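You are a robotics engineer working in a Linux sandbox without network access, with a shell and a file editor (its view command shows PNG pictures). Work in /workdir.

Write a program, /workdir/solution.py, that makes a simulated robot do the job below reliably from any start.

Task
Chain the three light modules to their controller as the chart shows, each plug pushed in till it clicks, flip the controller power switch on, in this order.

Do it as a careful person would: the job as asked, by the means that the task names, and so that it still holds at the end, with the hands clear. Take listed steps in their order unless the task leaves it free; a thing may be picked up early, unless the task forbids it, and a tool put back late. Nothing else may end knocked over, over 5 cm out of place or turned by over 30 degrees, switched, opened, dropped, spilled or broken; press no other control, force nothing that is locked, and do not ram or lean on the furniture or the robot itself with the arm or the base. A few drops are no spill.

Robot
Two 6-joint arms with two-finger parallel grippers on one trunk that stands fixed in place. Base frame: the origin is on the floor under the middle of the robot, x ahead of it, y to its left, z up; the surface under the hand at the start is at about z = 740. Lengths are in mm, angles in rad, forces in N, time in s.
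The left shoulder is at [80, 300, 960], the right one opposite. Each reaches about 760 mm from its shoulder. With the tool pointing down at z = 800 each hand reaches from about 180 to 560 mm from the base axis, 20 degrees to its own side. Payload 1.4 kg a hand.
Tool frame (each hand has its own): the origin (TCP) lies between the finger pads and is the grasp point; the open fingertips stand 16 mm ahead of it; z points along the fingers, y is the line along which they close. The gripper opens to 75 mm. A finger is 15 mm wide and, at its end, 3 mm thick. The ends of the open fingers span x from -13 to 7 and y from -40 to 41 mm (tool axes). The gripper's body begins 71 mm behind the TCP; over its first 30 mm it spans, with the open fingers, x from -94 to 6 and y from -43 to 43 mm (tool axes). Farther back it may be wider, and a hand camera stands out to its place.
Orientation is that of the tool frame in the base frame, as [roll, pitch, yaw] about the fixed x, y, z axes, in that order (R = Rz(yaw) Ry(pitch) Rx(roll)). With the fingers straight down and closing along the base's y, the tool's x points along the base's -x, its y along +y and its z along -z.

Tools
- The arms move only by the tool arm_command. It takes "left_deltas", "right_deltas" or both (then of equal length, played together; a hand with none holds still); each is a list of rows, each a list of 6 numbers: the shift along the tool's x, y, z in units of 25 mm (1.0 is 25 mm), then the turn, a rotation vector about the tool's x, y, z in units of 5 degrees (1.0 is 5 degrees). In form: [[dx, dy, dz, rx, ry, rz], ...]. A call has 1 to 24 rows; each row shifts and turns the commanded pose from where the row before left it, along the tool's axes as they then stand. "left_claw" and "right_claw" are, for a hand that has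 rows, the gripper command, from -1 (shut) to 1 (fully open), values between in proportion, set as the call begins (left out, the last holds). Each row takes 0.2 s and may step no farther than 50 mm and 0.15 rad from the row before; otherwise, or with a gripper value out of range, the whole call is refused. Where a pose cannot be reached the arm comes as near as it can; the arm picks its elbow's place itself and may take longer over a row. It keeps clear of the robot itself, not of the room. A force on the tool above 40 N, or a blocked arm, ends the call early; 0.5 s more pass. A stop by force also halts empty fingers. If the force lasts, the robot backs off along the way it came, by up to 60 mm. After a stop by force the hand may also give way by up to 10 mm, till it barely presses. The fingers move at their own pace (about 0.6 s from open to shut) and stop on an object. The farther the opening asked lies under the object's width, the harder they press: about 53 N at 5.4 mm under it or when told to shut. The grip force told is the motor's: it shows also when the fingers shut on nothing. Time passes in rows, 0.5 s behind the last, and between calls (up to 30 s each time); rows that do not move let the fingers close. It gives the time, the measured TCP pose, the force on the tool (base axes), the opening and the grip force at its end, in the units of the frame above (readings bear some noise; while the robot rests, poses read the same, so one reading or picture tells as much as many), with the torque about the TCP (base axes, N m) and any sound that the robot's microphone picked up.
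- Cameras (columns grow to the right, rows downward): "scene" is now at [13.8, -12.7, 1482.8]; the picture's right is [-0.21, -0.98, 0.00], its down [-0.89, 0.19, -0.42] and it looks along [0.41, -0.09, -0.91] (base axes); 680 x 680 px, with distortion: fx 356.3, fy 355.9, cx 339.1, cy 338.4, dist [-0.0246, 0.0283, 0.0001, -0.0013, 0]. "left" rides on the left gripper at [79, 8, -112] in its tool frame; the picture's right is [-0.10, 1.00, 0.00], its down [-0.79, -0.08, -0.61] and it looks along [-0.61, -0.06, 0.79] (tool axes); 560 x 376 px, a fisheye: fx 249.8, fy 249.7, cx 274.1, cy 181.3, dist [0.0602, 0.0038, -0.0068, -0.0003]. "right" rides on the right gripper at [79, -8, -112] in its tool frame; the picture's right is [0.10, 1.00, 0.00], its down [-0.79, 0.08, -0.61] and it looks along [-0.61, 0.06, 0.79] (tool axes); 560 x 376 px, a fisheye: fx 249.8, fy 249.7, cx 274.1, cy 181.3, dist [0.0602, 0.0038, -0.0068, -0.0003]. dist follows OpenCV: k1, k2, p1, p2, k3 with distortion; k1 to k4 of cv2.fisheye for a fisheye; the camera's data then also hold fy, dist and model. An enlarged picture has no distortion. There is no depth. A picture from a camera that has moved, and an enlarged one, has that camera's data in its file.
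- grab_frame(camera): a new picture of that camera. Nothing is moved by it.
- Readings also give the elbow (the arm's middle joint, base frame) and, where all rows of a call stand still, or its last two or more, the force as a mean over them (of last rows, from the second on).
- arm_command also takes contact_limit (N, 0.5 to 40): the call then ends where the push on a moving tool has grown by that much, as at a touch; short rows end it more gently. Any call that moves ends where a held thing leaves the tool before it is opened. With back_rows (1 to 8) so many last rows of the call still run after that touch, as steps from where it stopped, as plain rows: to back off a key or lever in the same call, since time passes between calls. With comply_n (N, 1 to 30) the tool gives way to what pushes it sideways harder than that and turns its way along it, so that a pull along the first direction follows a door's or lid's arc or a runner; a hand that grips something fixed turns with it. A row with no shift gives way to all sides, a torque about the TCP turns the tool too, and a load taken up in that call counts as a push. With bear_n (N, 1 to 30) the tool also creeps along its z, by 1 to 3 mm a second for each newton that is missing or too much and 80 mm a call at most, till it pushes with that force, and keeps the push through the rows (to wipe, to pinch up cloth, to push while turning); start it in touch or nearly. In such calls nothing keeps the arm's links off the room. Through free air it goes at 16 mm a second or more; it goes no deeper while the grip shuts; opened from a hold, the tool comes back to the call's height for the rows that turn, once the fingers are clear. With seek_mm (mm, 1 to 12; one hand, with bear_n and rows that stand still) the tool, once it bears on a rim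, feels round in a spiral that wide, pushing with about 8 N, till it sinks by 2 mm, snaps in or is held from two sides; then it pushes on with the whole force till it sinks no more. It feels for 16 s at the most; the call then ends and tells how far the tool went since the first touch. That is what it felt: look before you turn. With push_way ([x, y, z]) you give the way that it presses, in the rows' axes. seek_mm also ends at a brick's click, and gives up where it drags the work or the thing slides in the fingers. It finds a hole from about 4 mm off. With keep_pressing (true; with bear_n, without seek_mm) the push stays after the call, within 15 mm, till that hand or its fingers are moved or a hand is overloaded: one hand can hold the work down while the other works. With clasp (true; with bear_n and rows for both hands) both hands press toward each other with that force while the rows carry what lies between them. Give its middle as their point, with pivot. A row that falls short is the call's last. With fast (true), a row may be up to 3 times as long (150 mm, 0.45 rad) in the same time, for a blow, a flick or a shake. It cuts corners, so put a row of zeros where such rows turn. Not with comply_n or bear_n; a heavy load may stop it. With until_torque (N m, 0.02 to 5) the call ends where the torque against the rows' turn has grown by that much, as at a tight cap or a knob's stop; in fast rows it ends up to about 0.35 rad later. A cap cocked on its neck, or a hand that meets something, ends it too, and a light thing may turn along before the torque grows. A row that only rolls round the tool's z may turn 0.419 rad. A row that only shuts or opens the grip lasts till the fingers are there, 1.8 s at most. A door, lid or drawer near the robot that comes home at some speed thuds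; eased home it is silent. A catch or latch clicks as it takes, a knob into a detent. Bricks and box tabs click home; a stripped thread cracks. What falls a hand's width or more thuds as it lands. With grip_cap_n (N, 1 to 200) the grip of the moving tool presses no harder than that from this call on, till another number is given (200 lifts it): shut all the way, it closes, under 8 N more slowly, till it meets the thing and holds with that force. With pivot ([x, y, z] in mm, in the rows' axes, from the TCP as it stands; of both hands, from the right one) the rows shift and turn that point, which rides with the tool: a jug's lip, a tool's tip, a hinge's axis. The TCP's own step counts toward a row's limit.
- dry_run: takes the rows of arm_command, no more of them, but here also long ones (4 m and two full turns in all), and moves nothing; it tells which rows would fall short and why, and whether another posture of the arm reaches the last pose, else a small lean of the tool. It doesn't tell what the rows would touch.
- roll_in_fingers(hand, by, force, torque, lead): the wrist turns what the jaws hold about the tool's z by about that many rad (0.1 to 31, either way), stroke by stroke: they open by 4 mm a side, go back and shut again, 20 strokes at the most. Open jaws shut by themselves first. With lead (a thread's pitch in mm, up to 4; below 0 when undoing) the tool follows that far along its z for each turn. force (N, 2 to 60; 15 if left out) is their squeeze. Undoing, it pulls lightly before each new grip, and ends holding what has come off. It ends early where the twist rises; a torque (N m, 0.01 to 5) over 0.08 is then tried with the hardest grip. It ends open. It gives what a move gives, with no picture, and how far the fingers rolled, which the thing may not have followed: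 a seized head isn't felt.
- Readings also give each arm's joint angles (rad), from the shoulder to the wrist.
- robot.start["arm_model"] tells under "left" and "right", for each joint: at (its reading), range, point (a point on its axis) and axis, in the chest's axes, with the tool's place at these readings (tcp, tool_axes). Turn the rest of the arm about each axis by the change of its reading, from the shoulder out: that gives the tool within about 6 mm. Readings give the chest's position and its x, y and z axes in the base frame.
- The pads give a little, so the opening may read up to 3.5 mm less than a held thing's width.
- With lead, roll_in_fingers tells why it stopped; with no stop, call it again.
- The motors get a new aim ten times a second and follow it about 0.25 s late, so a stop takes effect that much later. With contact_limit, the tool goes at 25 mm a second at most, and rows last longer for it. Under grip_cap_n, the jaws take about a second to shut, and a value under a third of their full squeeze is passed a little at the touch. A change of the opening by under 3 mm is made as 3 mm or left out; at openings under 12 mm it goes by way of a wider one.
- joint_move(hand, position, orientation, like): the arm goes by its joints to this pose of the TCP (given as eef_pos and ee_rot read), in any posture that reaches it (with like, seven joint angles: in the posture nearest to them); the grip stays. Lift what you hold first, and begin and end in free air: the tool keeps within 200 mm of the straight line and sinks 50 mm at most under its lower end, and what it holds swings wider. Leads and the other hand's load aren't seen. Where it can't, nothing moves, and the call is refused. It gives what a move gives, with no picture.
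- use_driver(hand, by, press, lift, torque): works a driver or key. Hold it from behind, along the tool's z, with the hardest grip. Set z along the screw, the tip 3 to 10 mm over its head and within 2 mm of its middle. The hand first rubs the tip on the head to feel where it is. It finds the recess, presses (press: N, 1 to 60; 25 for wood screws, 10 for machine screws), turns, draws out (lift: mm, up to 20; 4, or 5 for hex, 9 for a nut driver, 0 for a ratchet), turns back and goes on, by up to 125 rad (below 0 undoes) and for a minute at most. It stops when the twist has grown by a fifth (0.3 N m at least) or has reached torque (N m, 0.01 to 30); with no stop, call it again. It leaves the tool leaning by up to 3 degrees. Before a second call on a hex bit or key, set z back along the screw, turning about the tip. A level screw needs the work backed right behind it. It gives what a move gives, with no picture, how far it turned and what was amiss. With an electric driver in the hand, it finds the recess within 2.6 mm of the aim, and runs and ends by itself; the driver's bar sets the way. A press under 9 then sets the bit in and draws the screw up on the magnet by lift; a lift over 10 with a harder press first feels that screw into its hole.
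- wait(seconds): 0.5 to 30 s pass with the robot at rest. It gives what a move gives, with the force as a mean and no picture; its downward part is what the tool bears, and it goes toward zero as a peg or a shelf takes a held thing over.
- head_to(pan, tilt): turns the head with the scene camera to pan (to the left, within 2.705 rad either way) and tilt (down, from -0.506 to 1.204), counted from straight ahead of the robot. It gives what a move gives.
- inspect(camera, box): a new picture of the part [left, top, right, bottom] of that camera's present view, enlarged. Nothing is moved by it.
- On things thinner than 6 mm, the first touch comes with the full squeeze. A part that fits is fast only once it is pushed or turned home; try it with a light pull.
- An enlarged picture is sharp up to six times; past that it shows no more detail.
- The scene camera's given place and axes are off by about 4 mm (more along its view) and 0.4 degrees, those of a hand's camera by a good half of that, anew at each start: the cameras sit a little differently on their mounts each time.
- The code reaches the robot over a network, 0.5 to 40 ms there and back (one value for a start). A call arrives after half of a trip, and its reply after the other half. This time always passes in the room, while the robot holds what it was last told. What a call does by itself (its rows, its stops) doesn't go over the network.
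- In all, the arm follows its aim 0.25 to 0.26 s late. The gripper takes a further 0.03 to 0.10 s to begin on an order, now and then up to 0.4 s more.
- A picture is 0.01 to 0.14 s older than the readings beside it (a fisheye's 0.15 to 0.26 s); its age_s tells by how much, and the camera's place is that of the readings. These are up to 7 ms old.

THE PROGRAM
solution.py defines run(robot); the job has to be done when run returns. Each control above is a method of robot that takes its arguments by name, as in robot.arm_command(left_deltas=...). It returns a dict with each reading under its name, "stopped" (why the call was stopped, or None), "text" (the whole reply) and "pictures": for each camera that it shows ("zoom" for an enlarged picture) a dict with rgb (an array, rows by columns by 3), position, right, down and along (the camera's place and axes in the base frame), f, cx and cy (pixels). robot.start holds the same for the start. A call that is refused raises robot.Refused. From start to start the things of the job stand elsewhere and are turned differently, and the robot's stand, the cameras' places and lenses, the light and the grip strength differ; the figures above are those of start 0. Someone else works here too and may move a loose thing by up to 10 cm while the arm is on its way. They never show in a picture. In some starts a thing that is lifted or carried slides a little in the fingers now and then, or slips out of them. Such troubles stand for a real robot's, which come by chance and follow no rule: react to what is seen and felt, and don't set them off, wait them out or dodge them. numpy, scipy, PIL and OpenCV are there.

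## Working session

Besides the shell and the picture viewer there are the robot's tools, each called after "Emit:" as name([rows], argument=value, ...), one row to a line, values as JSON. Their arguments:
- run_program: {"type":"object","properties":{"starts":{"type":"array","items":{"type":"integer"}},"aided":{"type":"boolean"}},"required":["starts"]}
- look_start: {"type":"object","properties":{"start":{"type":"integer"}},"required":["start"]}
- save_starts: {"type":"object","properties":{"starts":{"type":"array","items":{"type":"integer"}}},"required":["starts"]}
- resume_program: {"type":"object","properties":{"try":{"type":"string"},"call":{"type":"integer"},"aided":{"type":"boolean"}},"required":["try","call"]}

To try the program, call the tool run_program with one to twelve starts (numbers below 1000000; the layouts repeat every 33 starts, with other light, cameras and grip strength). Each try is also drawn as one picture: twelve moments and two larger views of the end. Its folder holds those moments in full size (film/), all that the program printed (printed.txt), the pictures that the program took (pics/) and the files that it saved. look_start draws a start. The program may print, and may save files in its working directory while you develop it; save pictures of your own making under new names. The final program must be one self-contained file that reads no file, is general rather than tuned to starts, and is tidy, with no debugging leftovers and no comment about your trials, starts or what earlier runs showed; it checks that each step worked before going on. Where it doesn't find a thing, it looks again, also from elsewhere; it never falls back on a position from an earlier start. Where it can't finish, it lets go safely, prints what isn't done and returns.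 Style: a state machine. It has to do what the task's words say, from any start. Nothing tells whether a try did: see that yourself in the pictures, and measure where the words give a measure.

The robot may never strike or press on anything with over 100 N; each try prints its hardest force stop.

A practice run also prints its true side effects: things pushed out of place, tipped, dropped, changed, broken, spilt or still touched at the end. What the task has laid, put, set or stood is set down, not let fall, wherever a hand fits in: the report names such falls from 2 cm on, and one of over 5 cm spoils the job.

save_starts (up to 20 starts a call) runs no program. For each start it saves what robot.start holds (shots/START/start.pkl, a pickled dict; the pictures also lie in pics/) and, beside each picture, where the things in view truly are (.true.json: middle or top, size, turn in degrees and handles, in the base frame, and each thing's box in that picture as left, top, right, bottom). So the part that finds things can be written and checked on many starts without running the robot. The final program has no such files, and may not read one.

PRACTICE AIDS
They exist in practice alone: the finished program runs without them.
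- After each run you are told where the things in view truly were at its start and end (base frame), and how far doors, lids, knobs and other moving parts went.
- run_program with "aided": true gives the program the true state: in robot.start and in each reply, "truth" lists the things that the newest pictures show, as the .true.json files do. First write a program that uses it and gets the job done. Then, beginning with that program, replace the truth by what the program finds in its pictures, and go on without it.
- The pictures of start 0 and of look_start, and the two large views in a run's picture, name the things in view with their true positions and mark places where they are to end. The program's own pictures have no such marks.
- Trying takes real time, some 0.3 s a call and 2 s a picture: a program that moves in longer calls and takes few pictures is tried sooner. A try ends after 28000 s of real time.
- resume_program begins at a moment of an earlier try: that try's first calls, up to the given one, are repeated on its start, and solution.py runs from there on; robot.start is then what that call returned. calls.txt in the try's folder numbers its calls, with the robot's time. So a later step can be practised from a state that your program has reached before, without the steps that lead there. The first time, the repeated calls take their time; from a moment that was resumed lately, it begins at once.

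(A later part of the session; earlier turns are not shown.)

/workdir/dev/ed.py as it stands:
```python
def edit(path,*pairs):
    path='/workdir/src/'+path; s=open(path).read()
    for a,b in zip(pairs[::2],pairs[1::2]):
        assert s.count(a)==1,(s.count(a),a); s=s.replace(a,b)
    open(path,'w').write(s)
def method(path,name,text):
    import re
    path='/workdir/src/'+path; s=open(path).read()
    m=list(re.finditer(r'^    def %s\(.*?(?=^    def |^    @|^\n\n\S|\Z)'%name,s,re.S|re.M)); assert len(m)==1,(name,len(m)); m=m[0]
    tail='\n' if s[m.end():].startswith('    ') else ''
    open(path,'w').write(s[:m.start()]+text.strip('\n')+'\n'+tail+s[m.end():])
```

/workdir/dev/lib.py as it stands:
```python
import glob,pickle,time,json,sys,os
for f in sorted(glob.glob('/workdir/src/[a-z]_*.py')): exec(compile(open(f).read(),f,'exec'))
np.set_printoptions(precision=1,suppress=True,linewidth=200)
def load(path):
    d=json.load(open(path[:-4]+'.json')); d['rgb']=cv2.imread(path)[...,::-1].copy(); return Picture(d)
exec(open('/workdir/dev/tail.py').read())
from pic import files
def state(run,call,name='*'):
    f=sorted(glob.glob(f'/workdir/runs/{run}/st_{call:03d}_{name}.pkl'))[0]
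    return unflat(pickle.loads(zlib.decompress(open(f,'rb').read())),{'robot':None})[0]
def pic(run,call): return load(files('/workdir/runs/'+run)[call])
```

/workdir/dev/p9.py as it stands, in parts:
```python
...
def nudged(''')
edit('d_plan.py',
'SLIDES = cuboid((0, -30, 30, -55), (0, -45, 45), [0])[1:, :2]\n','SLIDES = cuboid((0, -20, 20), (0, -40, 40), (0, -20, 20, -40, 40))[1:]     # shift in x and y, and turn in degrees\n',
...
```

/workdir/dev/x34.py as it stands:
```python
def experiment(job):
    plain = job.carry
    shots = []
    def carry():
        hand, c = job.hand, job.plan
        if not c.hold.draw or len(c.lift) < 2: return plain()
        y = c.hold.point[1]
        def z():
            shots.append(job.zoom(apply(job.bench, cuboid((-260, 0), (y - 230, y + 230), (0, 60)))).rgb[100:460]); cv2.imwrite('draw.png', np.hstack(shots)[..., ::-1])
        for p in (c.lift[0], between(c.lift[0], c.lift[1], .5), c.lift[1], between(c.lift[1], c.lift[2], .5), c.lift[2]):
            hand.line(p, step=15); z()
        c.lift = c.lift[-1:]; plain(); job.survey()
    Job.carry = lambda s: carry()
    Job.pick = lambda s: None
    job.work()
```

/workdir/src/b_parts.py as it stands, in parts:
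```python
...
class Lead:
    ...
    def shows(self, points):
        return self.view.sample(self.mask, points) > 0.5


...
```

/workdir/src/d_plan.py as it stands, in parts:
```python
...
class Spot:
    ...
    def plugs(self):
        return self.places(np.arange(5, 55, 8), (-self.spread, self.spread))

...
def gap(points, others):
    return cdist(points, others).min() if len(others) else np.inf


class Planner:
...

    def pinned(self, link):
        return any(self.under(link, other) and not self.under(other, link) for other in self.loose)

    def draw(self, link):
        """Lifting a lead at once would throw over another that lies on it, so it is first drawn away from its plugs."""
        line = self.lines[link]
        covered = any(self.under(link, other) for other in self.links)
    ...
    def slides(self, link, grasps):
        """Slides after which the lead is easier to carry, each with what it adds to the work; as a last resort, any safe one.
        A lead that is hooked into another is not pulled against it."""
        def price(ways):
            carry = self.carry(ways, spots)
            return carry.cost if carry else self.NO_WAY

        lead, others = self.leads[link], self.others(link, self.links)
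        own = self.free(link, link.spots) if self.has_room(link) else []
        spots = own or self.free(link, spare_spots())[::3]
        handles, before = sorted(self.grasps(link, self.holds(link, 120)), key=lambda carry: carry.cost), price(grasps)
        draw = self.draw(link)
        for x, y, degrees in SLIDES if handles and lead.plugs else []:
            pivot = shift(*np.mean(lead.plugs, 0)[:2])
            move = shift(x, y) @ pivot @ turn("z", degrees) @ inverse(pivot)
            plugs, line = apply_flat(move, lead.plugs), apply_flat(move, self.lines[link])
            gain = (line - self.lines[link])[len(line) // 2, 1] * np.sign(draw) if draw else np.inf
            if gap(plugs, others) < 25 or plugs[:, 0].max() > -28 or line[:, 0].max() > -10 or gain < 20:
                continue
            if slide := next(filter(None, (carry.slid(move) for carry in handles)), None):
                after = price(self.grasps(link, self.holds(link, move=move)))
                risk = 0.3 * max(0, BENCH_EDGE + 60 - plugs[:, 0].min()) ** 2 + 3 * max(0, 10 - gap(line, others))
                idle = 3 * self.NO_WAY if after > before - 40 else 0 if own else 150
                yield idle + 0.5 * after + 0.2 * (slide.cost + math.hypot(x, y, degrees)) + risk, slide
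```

View /workdir/v/m.png

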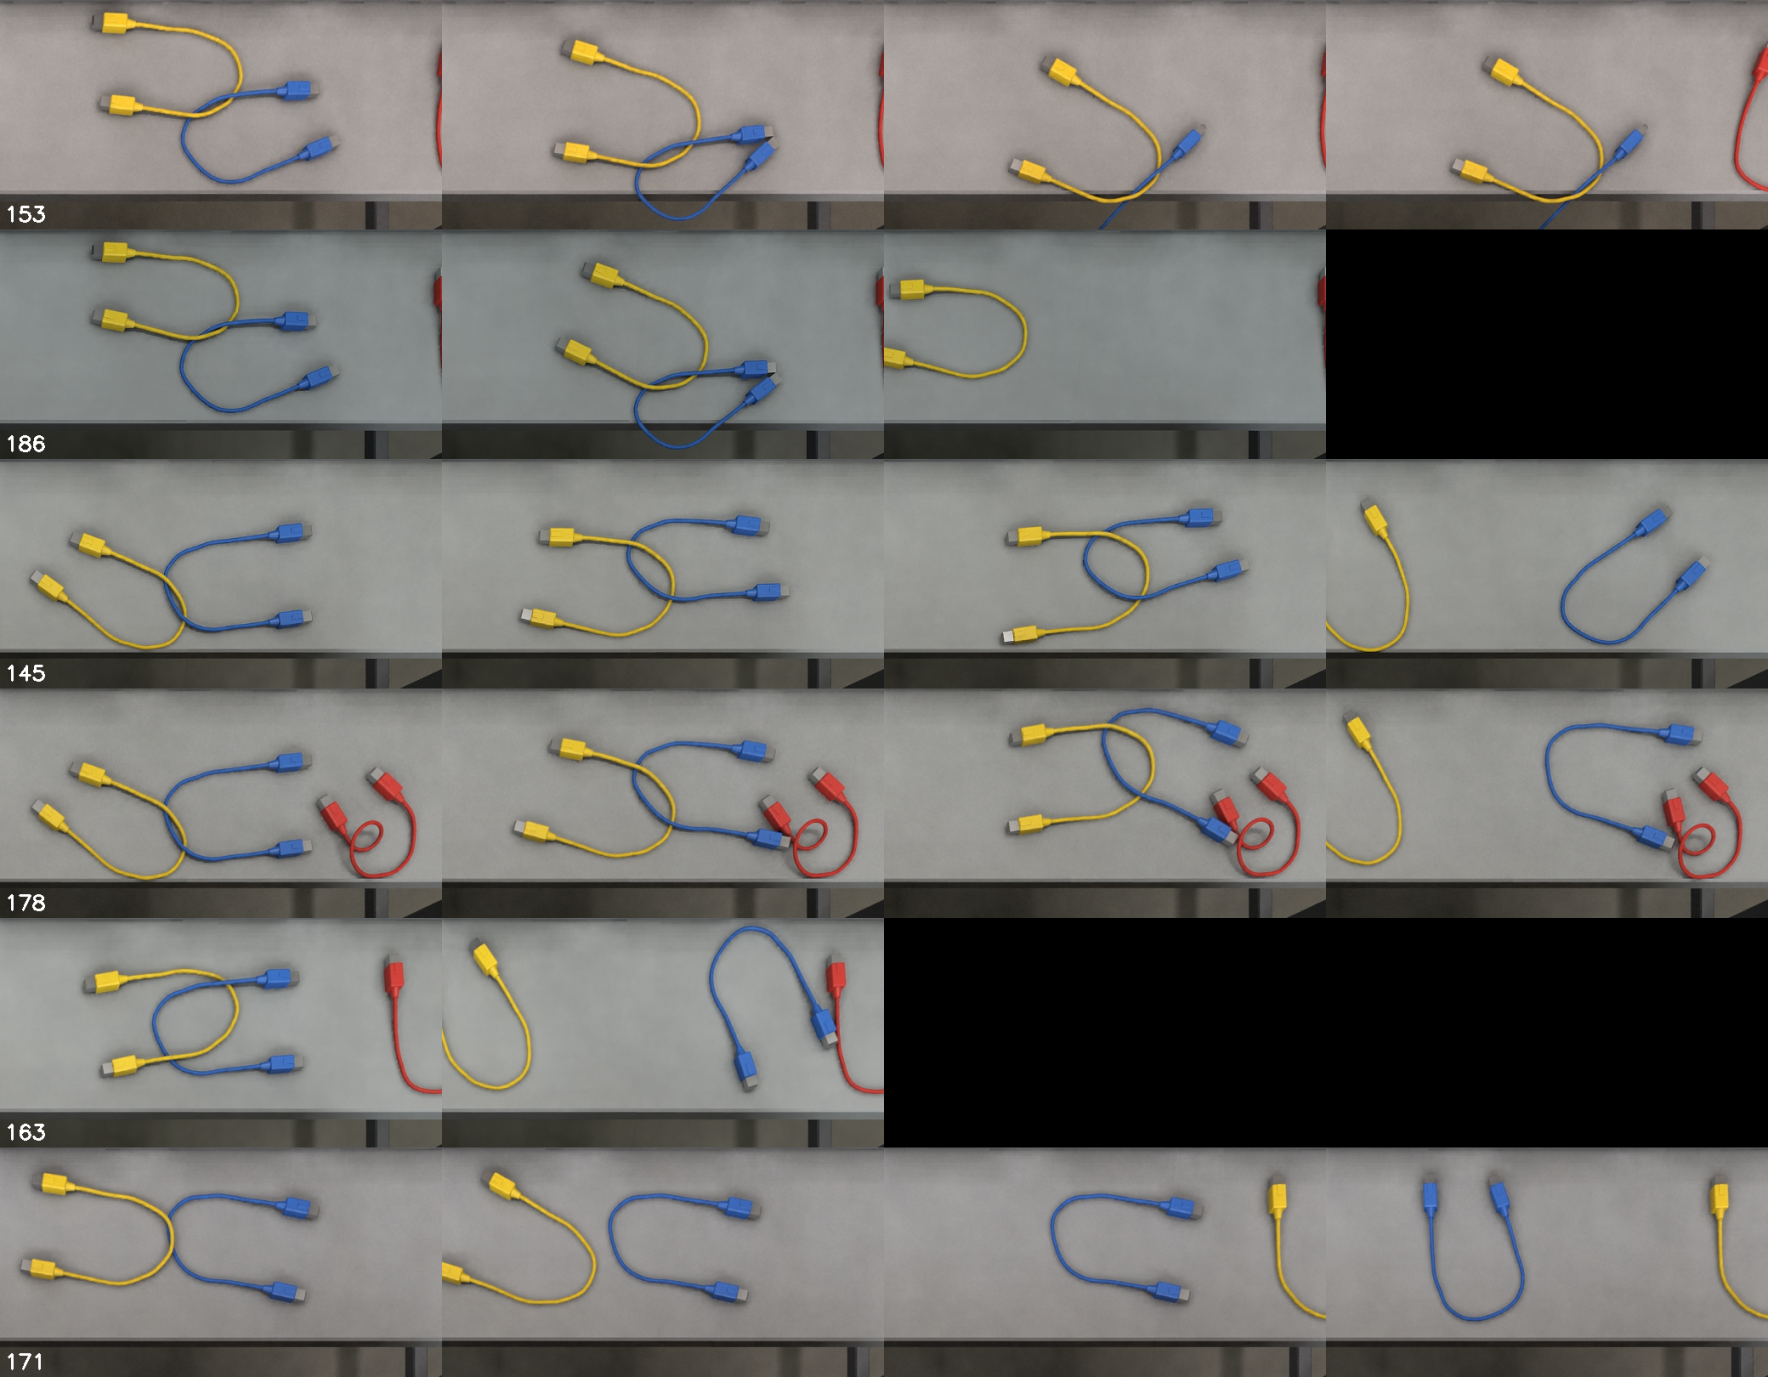

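View /workdir/v/m2.png

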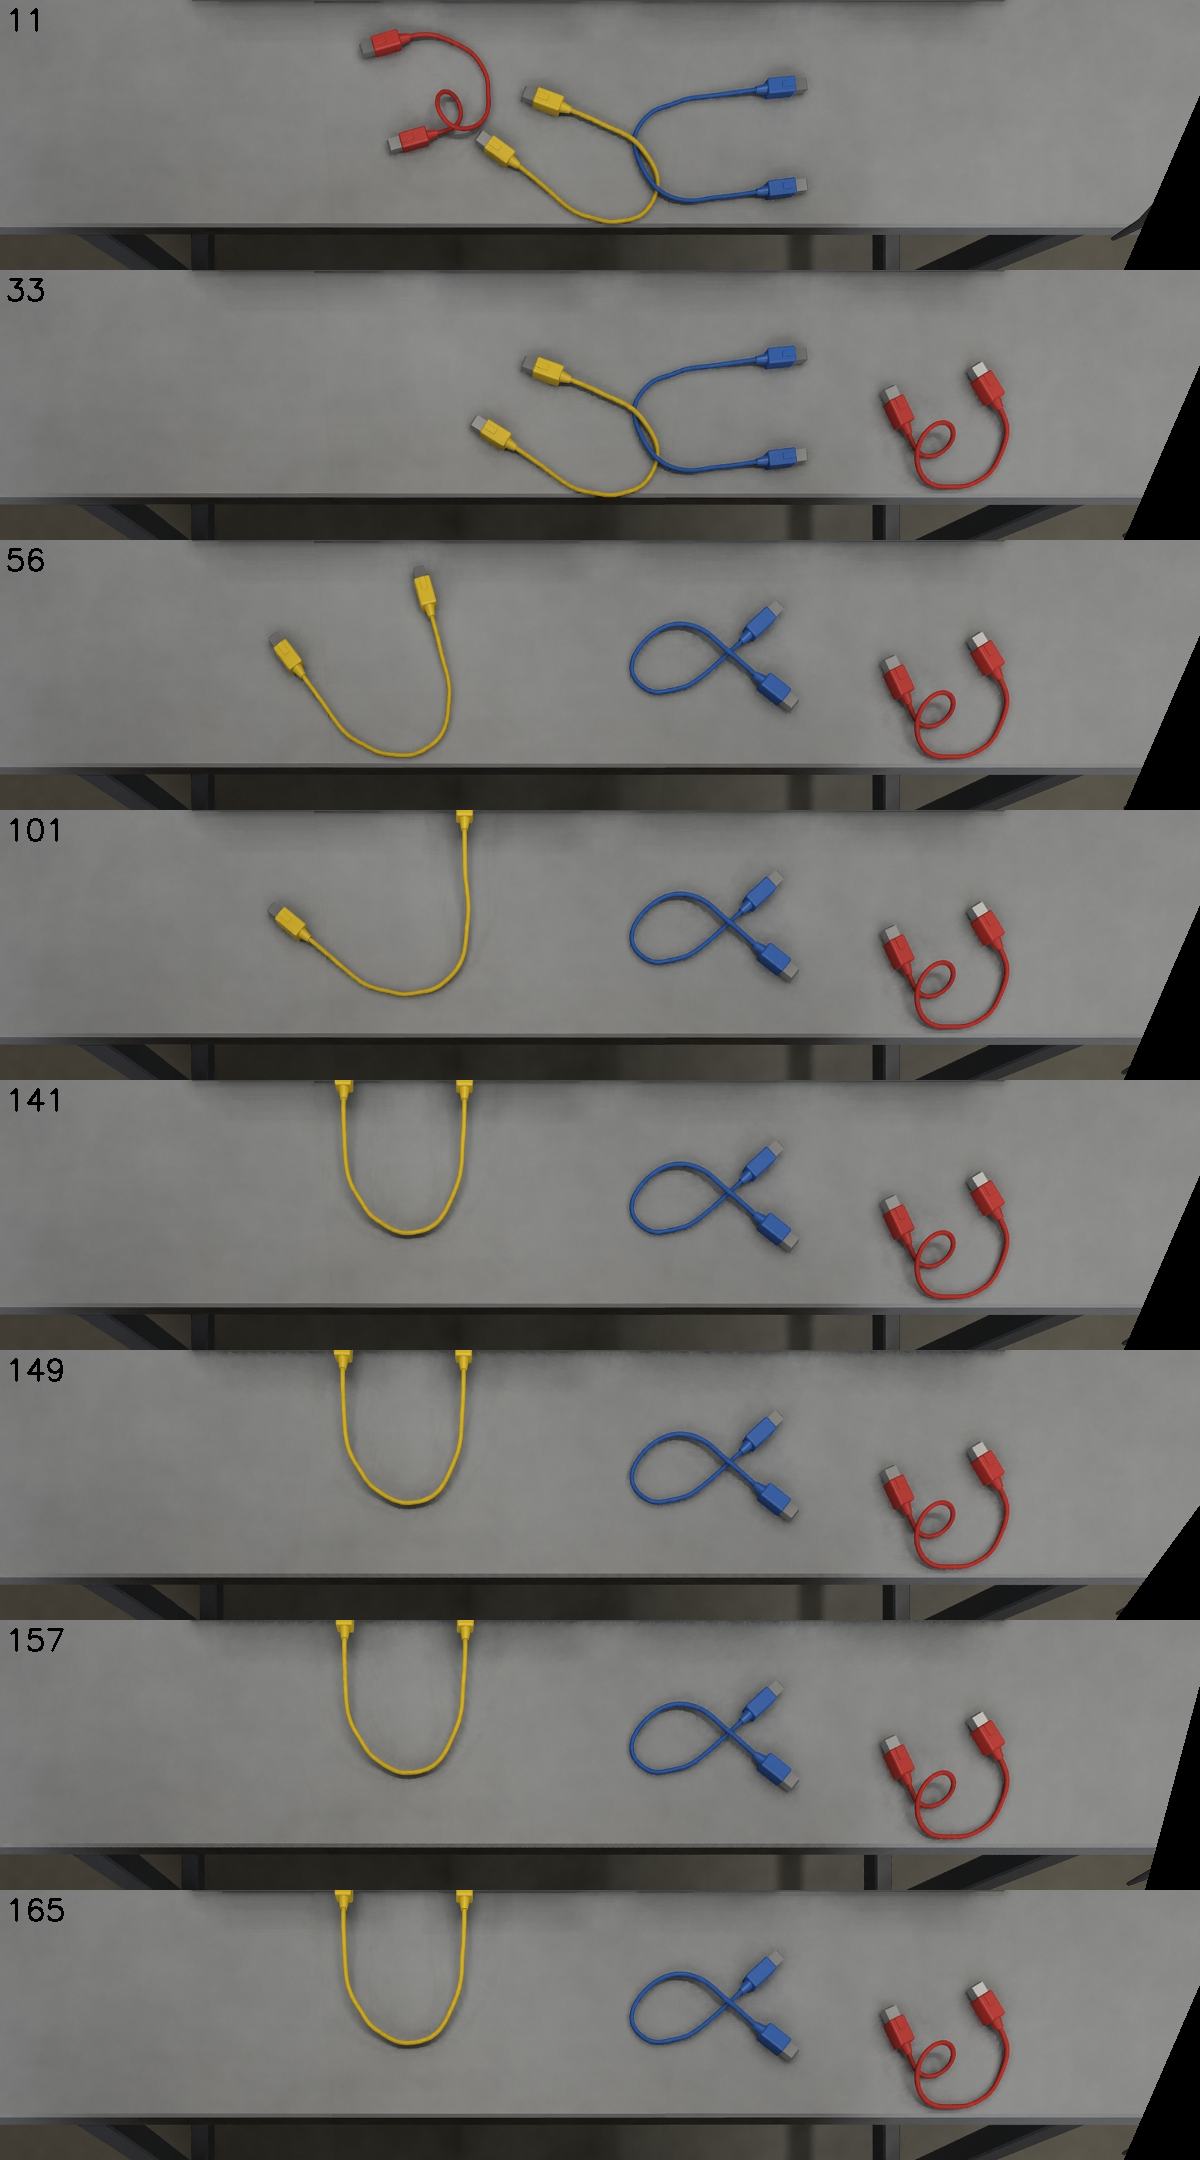

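```bash
cd /workdir/dev
python3 - <<'E'
from ed import *
method('d_plan.py','under','''
    def cover(self, link, other):
        """The x at which the other lead lies on this one's cord, or minus infinity."""
        line = self.lines[link]
        covered = line[self.leads[other].shows(line) & ~self.leads[link].shows(line)]
        return covered[:, 0].mean() if len(covered) > 1 else -np.inf

    def under(self, link, other):
        return self.cover(link, other) > -np.inf
''')
method('d_plan.py','pinned','''
    def pinned(self, link):
        """Whether a lead that lies on it has to go first. Of two that are hooked into each other, the one that is covered
        nearer to the bench's edge goes first, as it swings the other's plugs toward the rail."""
        return any(self.cover(link, other) > self.cover(other, link) for other in self.loose)
''')
edit('d_plan.py','''            gain = (line - self.lines[link])[len(line) // 2, 1] * np.sign(draw) if draw else np.inf
            if gap(plugs, others) < 25 or plugs[:, 0].max() > -28 or line[:, 0].max() > -10 or gain < 20:
                continue
''','''            inward, along = (line - self.lines[link])[len(line) // 2]
            drags = draw and (inward < -5 or along * np.sign(draw) < 20)
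            if gap(plugs, others) < 25 or plugs[:, 0].max() > -28 or line[:, 0].max() > -10 or drags:
                continue
''','''                idle = 3 * self.NO_WAY if after > before - 40 else 0 if own else 150
                yield idle + 0.5 * after + 0.2 * (slide.cost + math.hypot(x, y, degrees)) + risk, slide
''','''                work = 0.5 * after + 0.2 * (slide.cost + math.hypot(x, y, degrees)) + risk
                if after < before - 40:
                    yield work + (0 if own else 150), slide
                elif before == self.NO_WAY:
                    yield work + 3 * self.NO_WAY, slide
''','''        A lead that is hooked into another is not pulled against it."""''','''        A lead that is hooked into another takes that along, so it is not pulled away from it or toward the edge."""''')
E
OMP_NUM_THREADS=1 python3 o12.py 23 13 15 17 21 31 2 6 16 25 32; cd ..; ./mk exp dev/x34.py
```

```text
13c y<b b<y r<y ; yR a15 DRAW-114 b25>-685; bR b45>-260; [b]; rR SLIDE a60 l0 -74,37 t-40; rR b25>-460; [r]; yR a15 b45>-57; [y] T4
13d y<b b<y r<y ; bR SLIDE a45 l0 20,40 t0; bR DRAW129 b25>-755/-90; yR l10 b60>155/90; bR b25>-260; [b]; rR SLIDE a60 l0 -60,12 t-20; rR a15 b25>-460; [r]; yL l10 b25>-57; [y] T6
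15c y<b b<y ; rR a15 l22 b0>-650; yR SLIDE a30 l0 20,-40 t0; yR DRAW-128 b25>-57/30; [y]; bR l10 b25>-260; [b]; rR b25>-460; [r] T4
15d y<b b<y ; rR a15 l22 b0>-650; bR SLIDE a45 l0 0,40 t0; bR a15 DRAW128 l10 b25>-475; yR b25>-57/30; [y]; bR b25>-260; [b]; rR b25>-460; [r] T6
17c y<b b<y ; rR b25>-650; yR DRAW-129 b25>-57/30; [y]; bR l10 b25>-260; [b]; rR b0>-460; [r] T4
17d y<b b<y ; rR b25>-650; bR a15 DRAW122 l10 b25>-510; yR b25>-57/30; [y]; bR b25>-260; [b]; rR b0>-460; [r] T5
21c y<b b<y ; rR b25>-650; yR a15 DRAW-128 l22 b0>-90/90; yR l10 b25>-57/30; [y]; bR l10 b25>-260; [b]; rR b25>-460; [r] T5
21d y<b b<y ; rR b25>-650; bR SLIDE a0 l10 70,40 t-20; bR DRAW128 l10 b25>-510; yR a15 l10 b25>-57/30; [y]; bR b25>-260; [b]; rR b25>-460; [r] T7
31c y<b b<y ; rR a15 l-22 b25>-615; yR DRAW-128 l10 b25>-57/30; [y]; bR l10 b25>-260; [b]; rR b25>-460; [r] T3
31d y<b b<y ; rR a15 l-22 b25>-615; bR DRAW129 l10 b25>-475; yR l10 b25>-57/30; [y]; bR b25>-260; [b]; rR b25>-460; [r] T7
2c y<b b<y ; rR b25>-545; yR a15 DRAW-126 l10 b25>-57/30; [y]; bR l10 b25>-260; [b]; [r] T5
2d y<b b<y ; rR b25>-545; bR a15 DRAW129 l22 b25>-125; [r]; yR b0>-335; bR b25>-210; [b]; yR DRAW0 b45>-57; [y] T9
6c y<b b<y ; rL SLIDE a45 l10 -70,46 t-40; rR l-22 b25>-685; yR SLIDE a30 l0 27,-49 t20; yR a15 DRAW-128 l10 b25>-107/30; [y]; bR l10 b25>-260; [b]; rR b0>-460; [r] T7
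6d y<b b<y ; rL SLIDE a45 l10 -70,46 t-40; rR l-22 b25>-685; bR SLIDE a30 l0 0,40 t0; bL a15 DRAW127 b25>85; rR b0>-460; [r]; yR b45>-57/30; [y]; bL b45>-260; [b] T9
16c y<b b<y ; yR DRAW-129 l22 b0>-615; bR l10 b25>-260; [b]; rR SLIDE a60 l0 -82,52 t-40; rR b25>-460; [r]; yR b60>-57/15; [y] T5
16d y<b b<y ; bL a15 DRAW126 l10 b25>85; yR l22 b0>-615; bL b45>-260; [b]; rR SLIDE a60 l0 -82,52 t-40; rR b25>-460; [r]; yR b60>-57/15; [y] T8
25c y<b b<y ; rR b25>-650; yR a15 DRAW-118 l10 b25>-57/30; [y]; bR l10 b25>-260; [b]; rR b0>-460; [r] T4
25d y<b b<y ; rR b25>-650; bL DRAW126 l-22 b0>155; rR b0>-460; [r]; yR b25>-57/30; [y]; bL l10 b45>-260; [b] T9
32c y<b b<y ; rL SLIDE a15 l22 -95,-20 t-40; rR b25>-650; yR SLIDE a75 l0 0,-40 t0; yR a15 DRAW-129 l10 b25>-57/30; [y]; bR l10 b25>-260; [b]; rR b25>-460; [r] T9
32d y<b b<y ; rL SLIDE a15 l22 -95,-20 t-40; rR b25>-650; bR SLIDE a30 l0 45,56 t-20; bR DRAW129 l10 b60>-510; yR l10 b25>-57/30; [y]; bR b25>-260; [b]; rR b25>-460; [r] T10
1485 solution.py
```

Emit:
run_program(starts=[153,186,163,149], aided=true)

```text
start 153: the program ran to its end; ended at 119 s after 141 calls; force stops 0; side effects: none; picture: runs/037_start153/film.png
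truly, at the start (base frame, mm): yellow patch lead middle [476.0, -207.0, 745.0]; yellow plug middle [447.0, -114.0, 748.0], turned -14.0 degrees; yellow plug middle [527.0, -114.0, 747.0], turned -2.0 degrees; blue patch lead middle [392.0, -251.0, 744.0]; blue plug middle [445.0, -328.0, 748.0], turned -180.0 degrees; blue plug middle [379.0, -355.0, 747.0], turned -158.0 degrees; red patch lead middle [445.0, 0.0, 743.0]; red plug middle [417.0, 103.0, 747.0], turned -13.0 degrees; red plug middle [515.0, 80.0, 747.0], turned -13.0 degrees; controller power switch middle [605.0, 170.0, 819.0], turned to -7.0 degrees (shut -7.0, open 7.0)
truly, at the end (base frame, mm): yellow patch lead middle [522.0, -205.0, 744.0]; yellow plug middle [527.0, -108.0, 748.0], turned -21.0 degrees; yellow plug middle [547.0, -119.0, 747.0], turned 4.0 degrees; blue patch lead middle [460.0, -205.0, 744.0]; blue plug middle [450.0, -307.0, 748.0], turned 150.0 degrees; blue plug middle [386.0, -271.0, 747.0], turned 159.0 degrees; red patch lead middle [395.0, -537.0, 743.0]; red plug middle [480.0, -479.0, 747.0], turned -83.0 degrees; red plug middle [486.0, -540.0, 747.0], turned -58.0 degrees; controller power switch middle [605.0, 170.0, 819.0], turned to -7.0 degrees (shut -7.0, open 7.0)
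truly, parts that move: controller power switch turns from -7 (shut) to 7 (open) degrees: -7 at the start, -7 to -7 on the way, -7 at the end

start 186: the program ran to its end; ended at 118 s after 141 calls; force stops 0; side effects: none; picture: runs/037_start186/film.png
truly, at the start (base frame, mm): yellow patch lead middle [476.0, -207.0, 745.0]; yellow plug middle [447.0, -114.0, 748.0], turned -14.0 degrees; yellow plug middle [527.0, -114.0, 747.0], turned -2.0 degrees; blue patch lead middle [392.0, -251.0, 744.0]; blue plug middle [445.0, -328.0, 748.0], turned -180.0 degrees; blue plug middle [379.0, -355.0, 747.0], turned -158.0 degrees; red patch lead middle [445.0, 0.0, 743.0]; red plug middle [417.0, 103.0, 747.0], turned -13.0 degrees; red plug middle [515.0, 80.0, 747.0], turned -13.0 degrees; controller power switch middle [605.0, 170.0, 819.0], turned to -7.0 degrees (shut -7.0, open 7.0); wiring chart middle [795.0, -92.0, 873.0], turned -92.0 degrees
truly, at the end (base frame, mm): yellow patch lead middle [521.0, -212.0, 744.0]; yellow plug middle [517.0, -119.0, 748.0], turned -17.0 degrees; yellow plug middle [538.0, -120.0, 747.0], turned 8.0 degrees; blue patch lead middle [463.0, -222.0, 744.0]; blue plug middle [461.0, -324.0, 748.0], turned 153.0 degrees; blue plug middle [389.0, -292.0, 747.0], turned 159.0 degrees; red patch lead middle [393.0, -561.0, 743.0]; red plug middle [486.0, -507.0, 747.0], turned -93.0 degrees; red plug middle [484.0, -632.0, 747.0], turned -102.0 degrees; controller power switch middle [605.0, 170.0, 819.0], turned to -7.0 degrees (shut -7.0, open 7.0)
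truly, parts that move: controller power switch turns from -7 (shut) to 7 (open) degrees: -7 at the start, -7 to -7 on the way, -7 at the end

start 163: the program ran to its end; ended at 109 s after 67 calls; force stops 0; side effects: none; picture: runs/037_start163/film.png
truly, at the start (base frame, mm): yellow patch lead middle [446.0, -207.0, 744.0]; yellow plug middle [379.0, -125.0, 748.0], turned 11.0 degrees; yellow plug middle [478.0, -105.0, 747.0], turned 10.0 degrees; blue patch lead middle [426.0, -216.0, 744.0]; blue plug middle [482.0, -307.0, 748.0], turned -176.0 degrees; blue plug middle [382.0, -312.0, 747.0], turned -176.0 degrees; red patch lead middle [463.0, 145.0, 743.0]; red plug middle [421.0, 243.0, 747.0], turned -5.0 degrees; red plug middle [521.0, 234.0, 747.0], turned -5.0 degrees; controller power switch middle [605.0, 170.0, 819.0], turned to -7.0 degrees (shut -7.0, open 7.0)
truly, at the end (base frame, mm): yellow patch lead middle [409.0, -159.0, 743.0]; yellow plug middle [375.0, -57.0, 747.0], turned -10.0 degrees; yellow plug middle [484.0, -79.0, 747.0], turned -16.0 degrees; blue patch lead middle [412.0, -324.0, 743.0]; blue plug middle [490.0, -267.0, 747.0], turned -85.0 degrees; blue plug middle [507.0, -319.0, 747.0], turned -56.0 degrees; red patch lead middle [405.0, -500.0, 743.0]; red plug middle [484.0, -434.0, 747.0], turned -83.0 degrees; red plug middle [510.0, -537.0, 747.0], turned -83.0 degrees; controller power switch middle [605.0, 170.0, 819.0], turned to -7.0 degrees (shut -7.0, open 7.0)
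truly, parts that move: controller power switch turns from -7 (shut) to 7 (open) degrees: -7 at the start, -7 to -7 on the way, -7 at the end

start 149: the program ran to its end; ended at 98 s after 65 calls; force stops 0; side effects: none; picture: runs/037_start149/film.png
truly, at the start (base frame, mm): yellow patch lead middle [396.0, -158.0, 745.0]; yellow plug middle [356.0, -61.0, 747.0], turned -8.0 degrees; yellow plug middle [458.0, -69.0, 747.0], turned -6.0 degrees; blue patch lead middle [383.0, -196.0, 745.0]; blue plug middle [454.0, -273.0, 747.0], turned -164.0 degrees; blue plug middle [369.0, -298.0, 747.0], turned -159.0 degrees; red patch lead middle [367.0, 29.0, 743.0]; red plug middle [324.0, 126.0, 747.0], turned -5.0 degrees; red plug middle [424.0, 118.0, 747.0], turned -5.0 degrees; controller power switch middle [555.0, 220.0, 819.0], turned to -7.0 degrees (shut -7.0, open 7.0); wiring chart middle [817.0, -146.0, 873.0], turned -92.0 degrees
truly, at the end (base frame, mm): yellow patch lead middle [369.0, -133.0, 743.0]; yellow plug middle [344.0, -29.0, 747.0], turned -16.0 degrees; yellow plug middle [450.0, -58.0, 747.0], turned -22.0 degrees; blue patch lead middle [354.0, -314.0, 743.0]; blue plug middle [439.0, -231.0, 747.0], turned -71.0 degrees; blue plug middle [449.0, -356.0, 747.0], turned -79.0 degrees; red patch lead middle [350.0, -491.0, 743.0]; red plug middle [446.0, -452.0, 747.0], turned -99.0 degrees; red plug middle [441.0, -543.0, 747.0], turned -89.0 degrees; controller power switch middle [555.0, 220.0, 819.0], turned to -7.0 degrees (shut -7.0, open 7.0)
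truly, parts that move: controller power switch turns from -7 (shut) to 7 (open) degrees: -7 at the start, -7 to -7 on the way, -7 at the end
```

```bash
cd /workdir && wc -l src/*.py && cat mk
```

```text
  235 src/a_geom.py
  307 src/b_parts.py
  186 src/c_arm.py
  353 src/d_plan.py
  336 src/e_job.py
 1417 total
#!/bin/bash
# ./mk = debug build; ./mk final; ./mk exp FILE; ./mk resume RUN CALL [FILE]
cd /workdir
if [ "$1" = final ]; then cat src/*.py | grep -v '#DBG$' > /tmp/s.py; python3 dev/tidy.py /tmp/s.py > solution.py
else cat src/*.py dev/tail.py > solution.py
  if [ "$1" = exp ]; then cat $2 >> solution.py; fi
  if [ "$1" = resume ]; then f=$(ls -t runs/$2/st_$(printf %03d $3)_*.pkl | head -1); echo $f; echo "RESUME = ($3, '$(base64 -w0 $f)')" >> solution.py; [ -n "$4" ] && cat $4 >> solution.py; fi
fi
python3 -c "import ast;ast.parse(open('solution.py').read())" && wc -l solution.py
```

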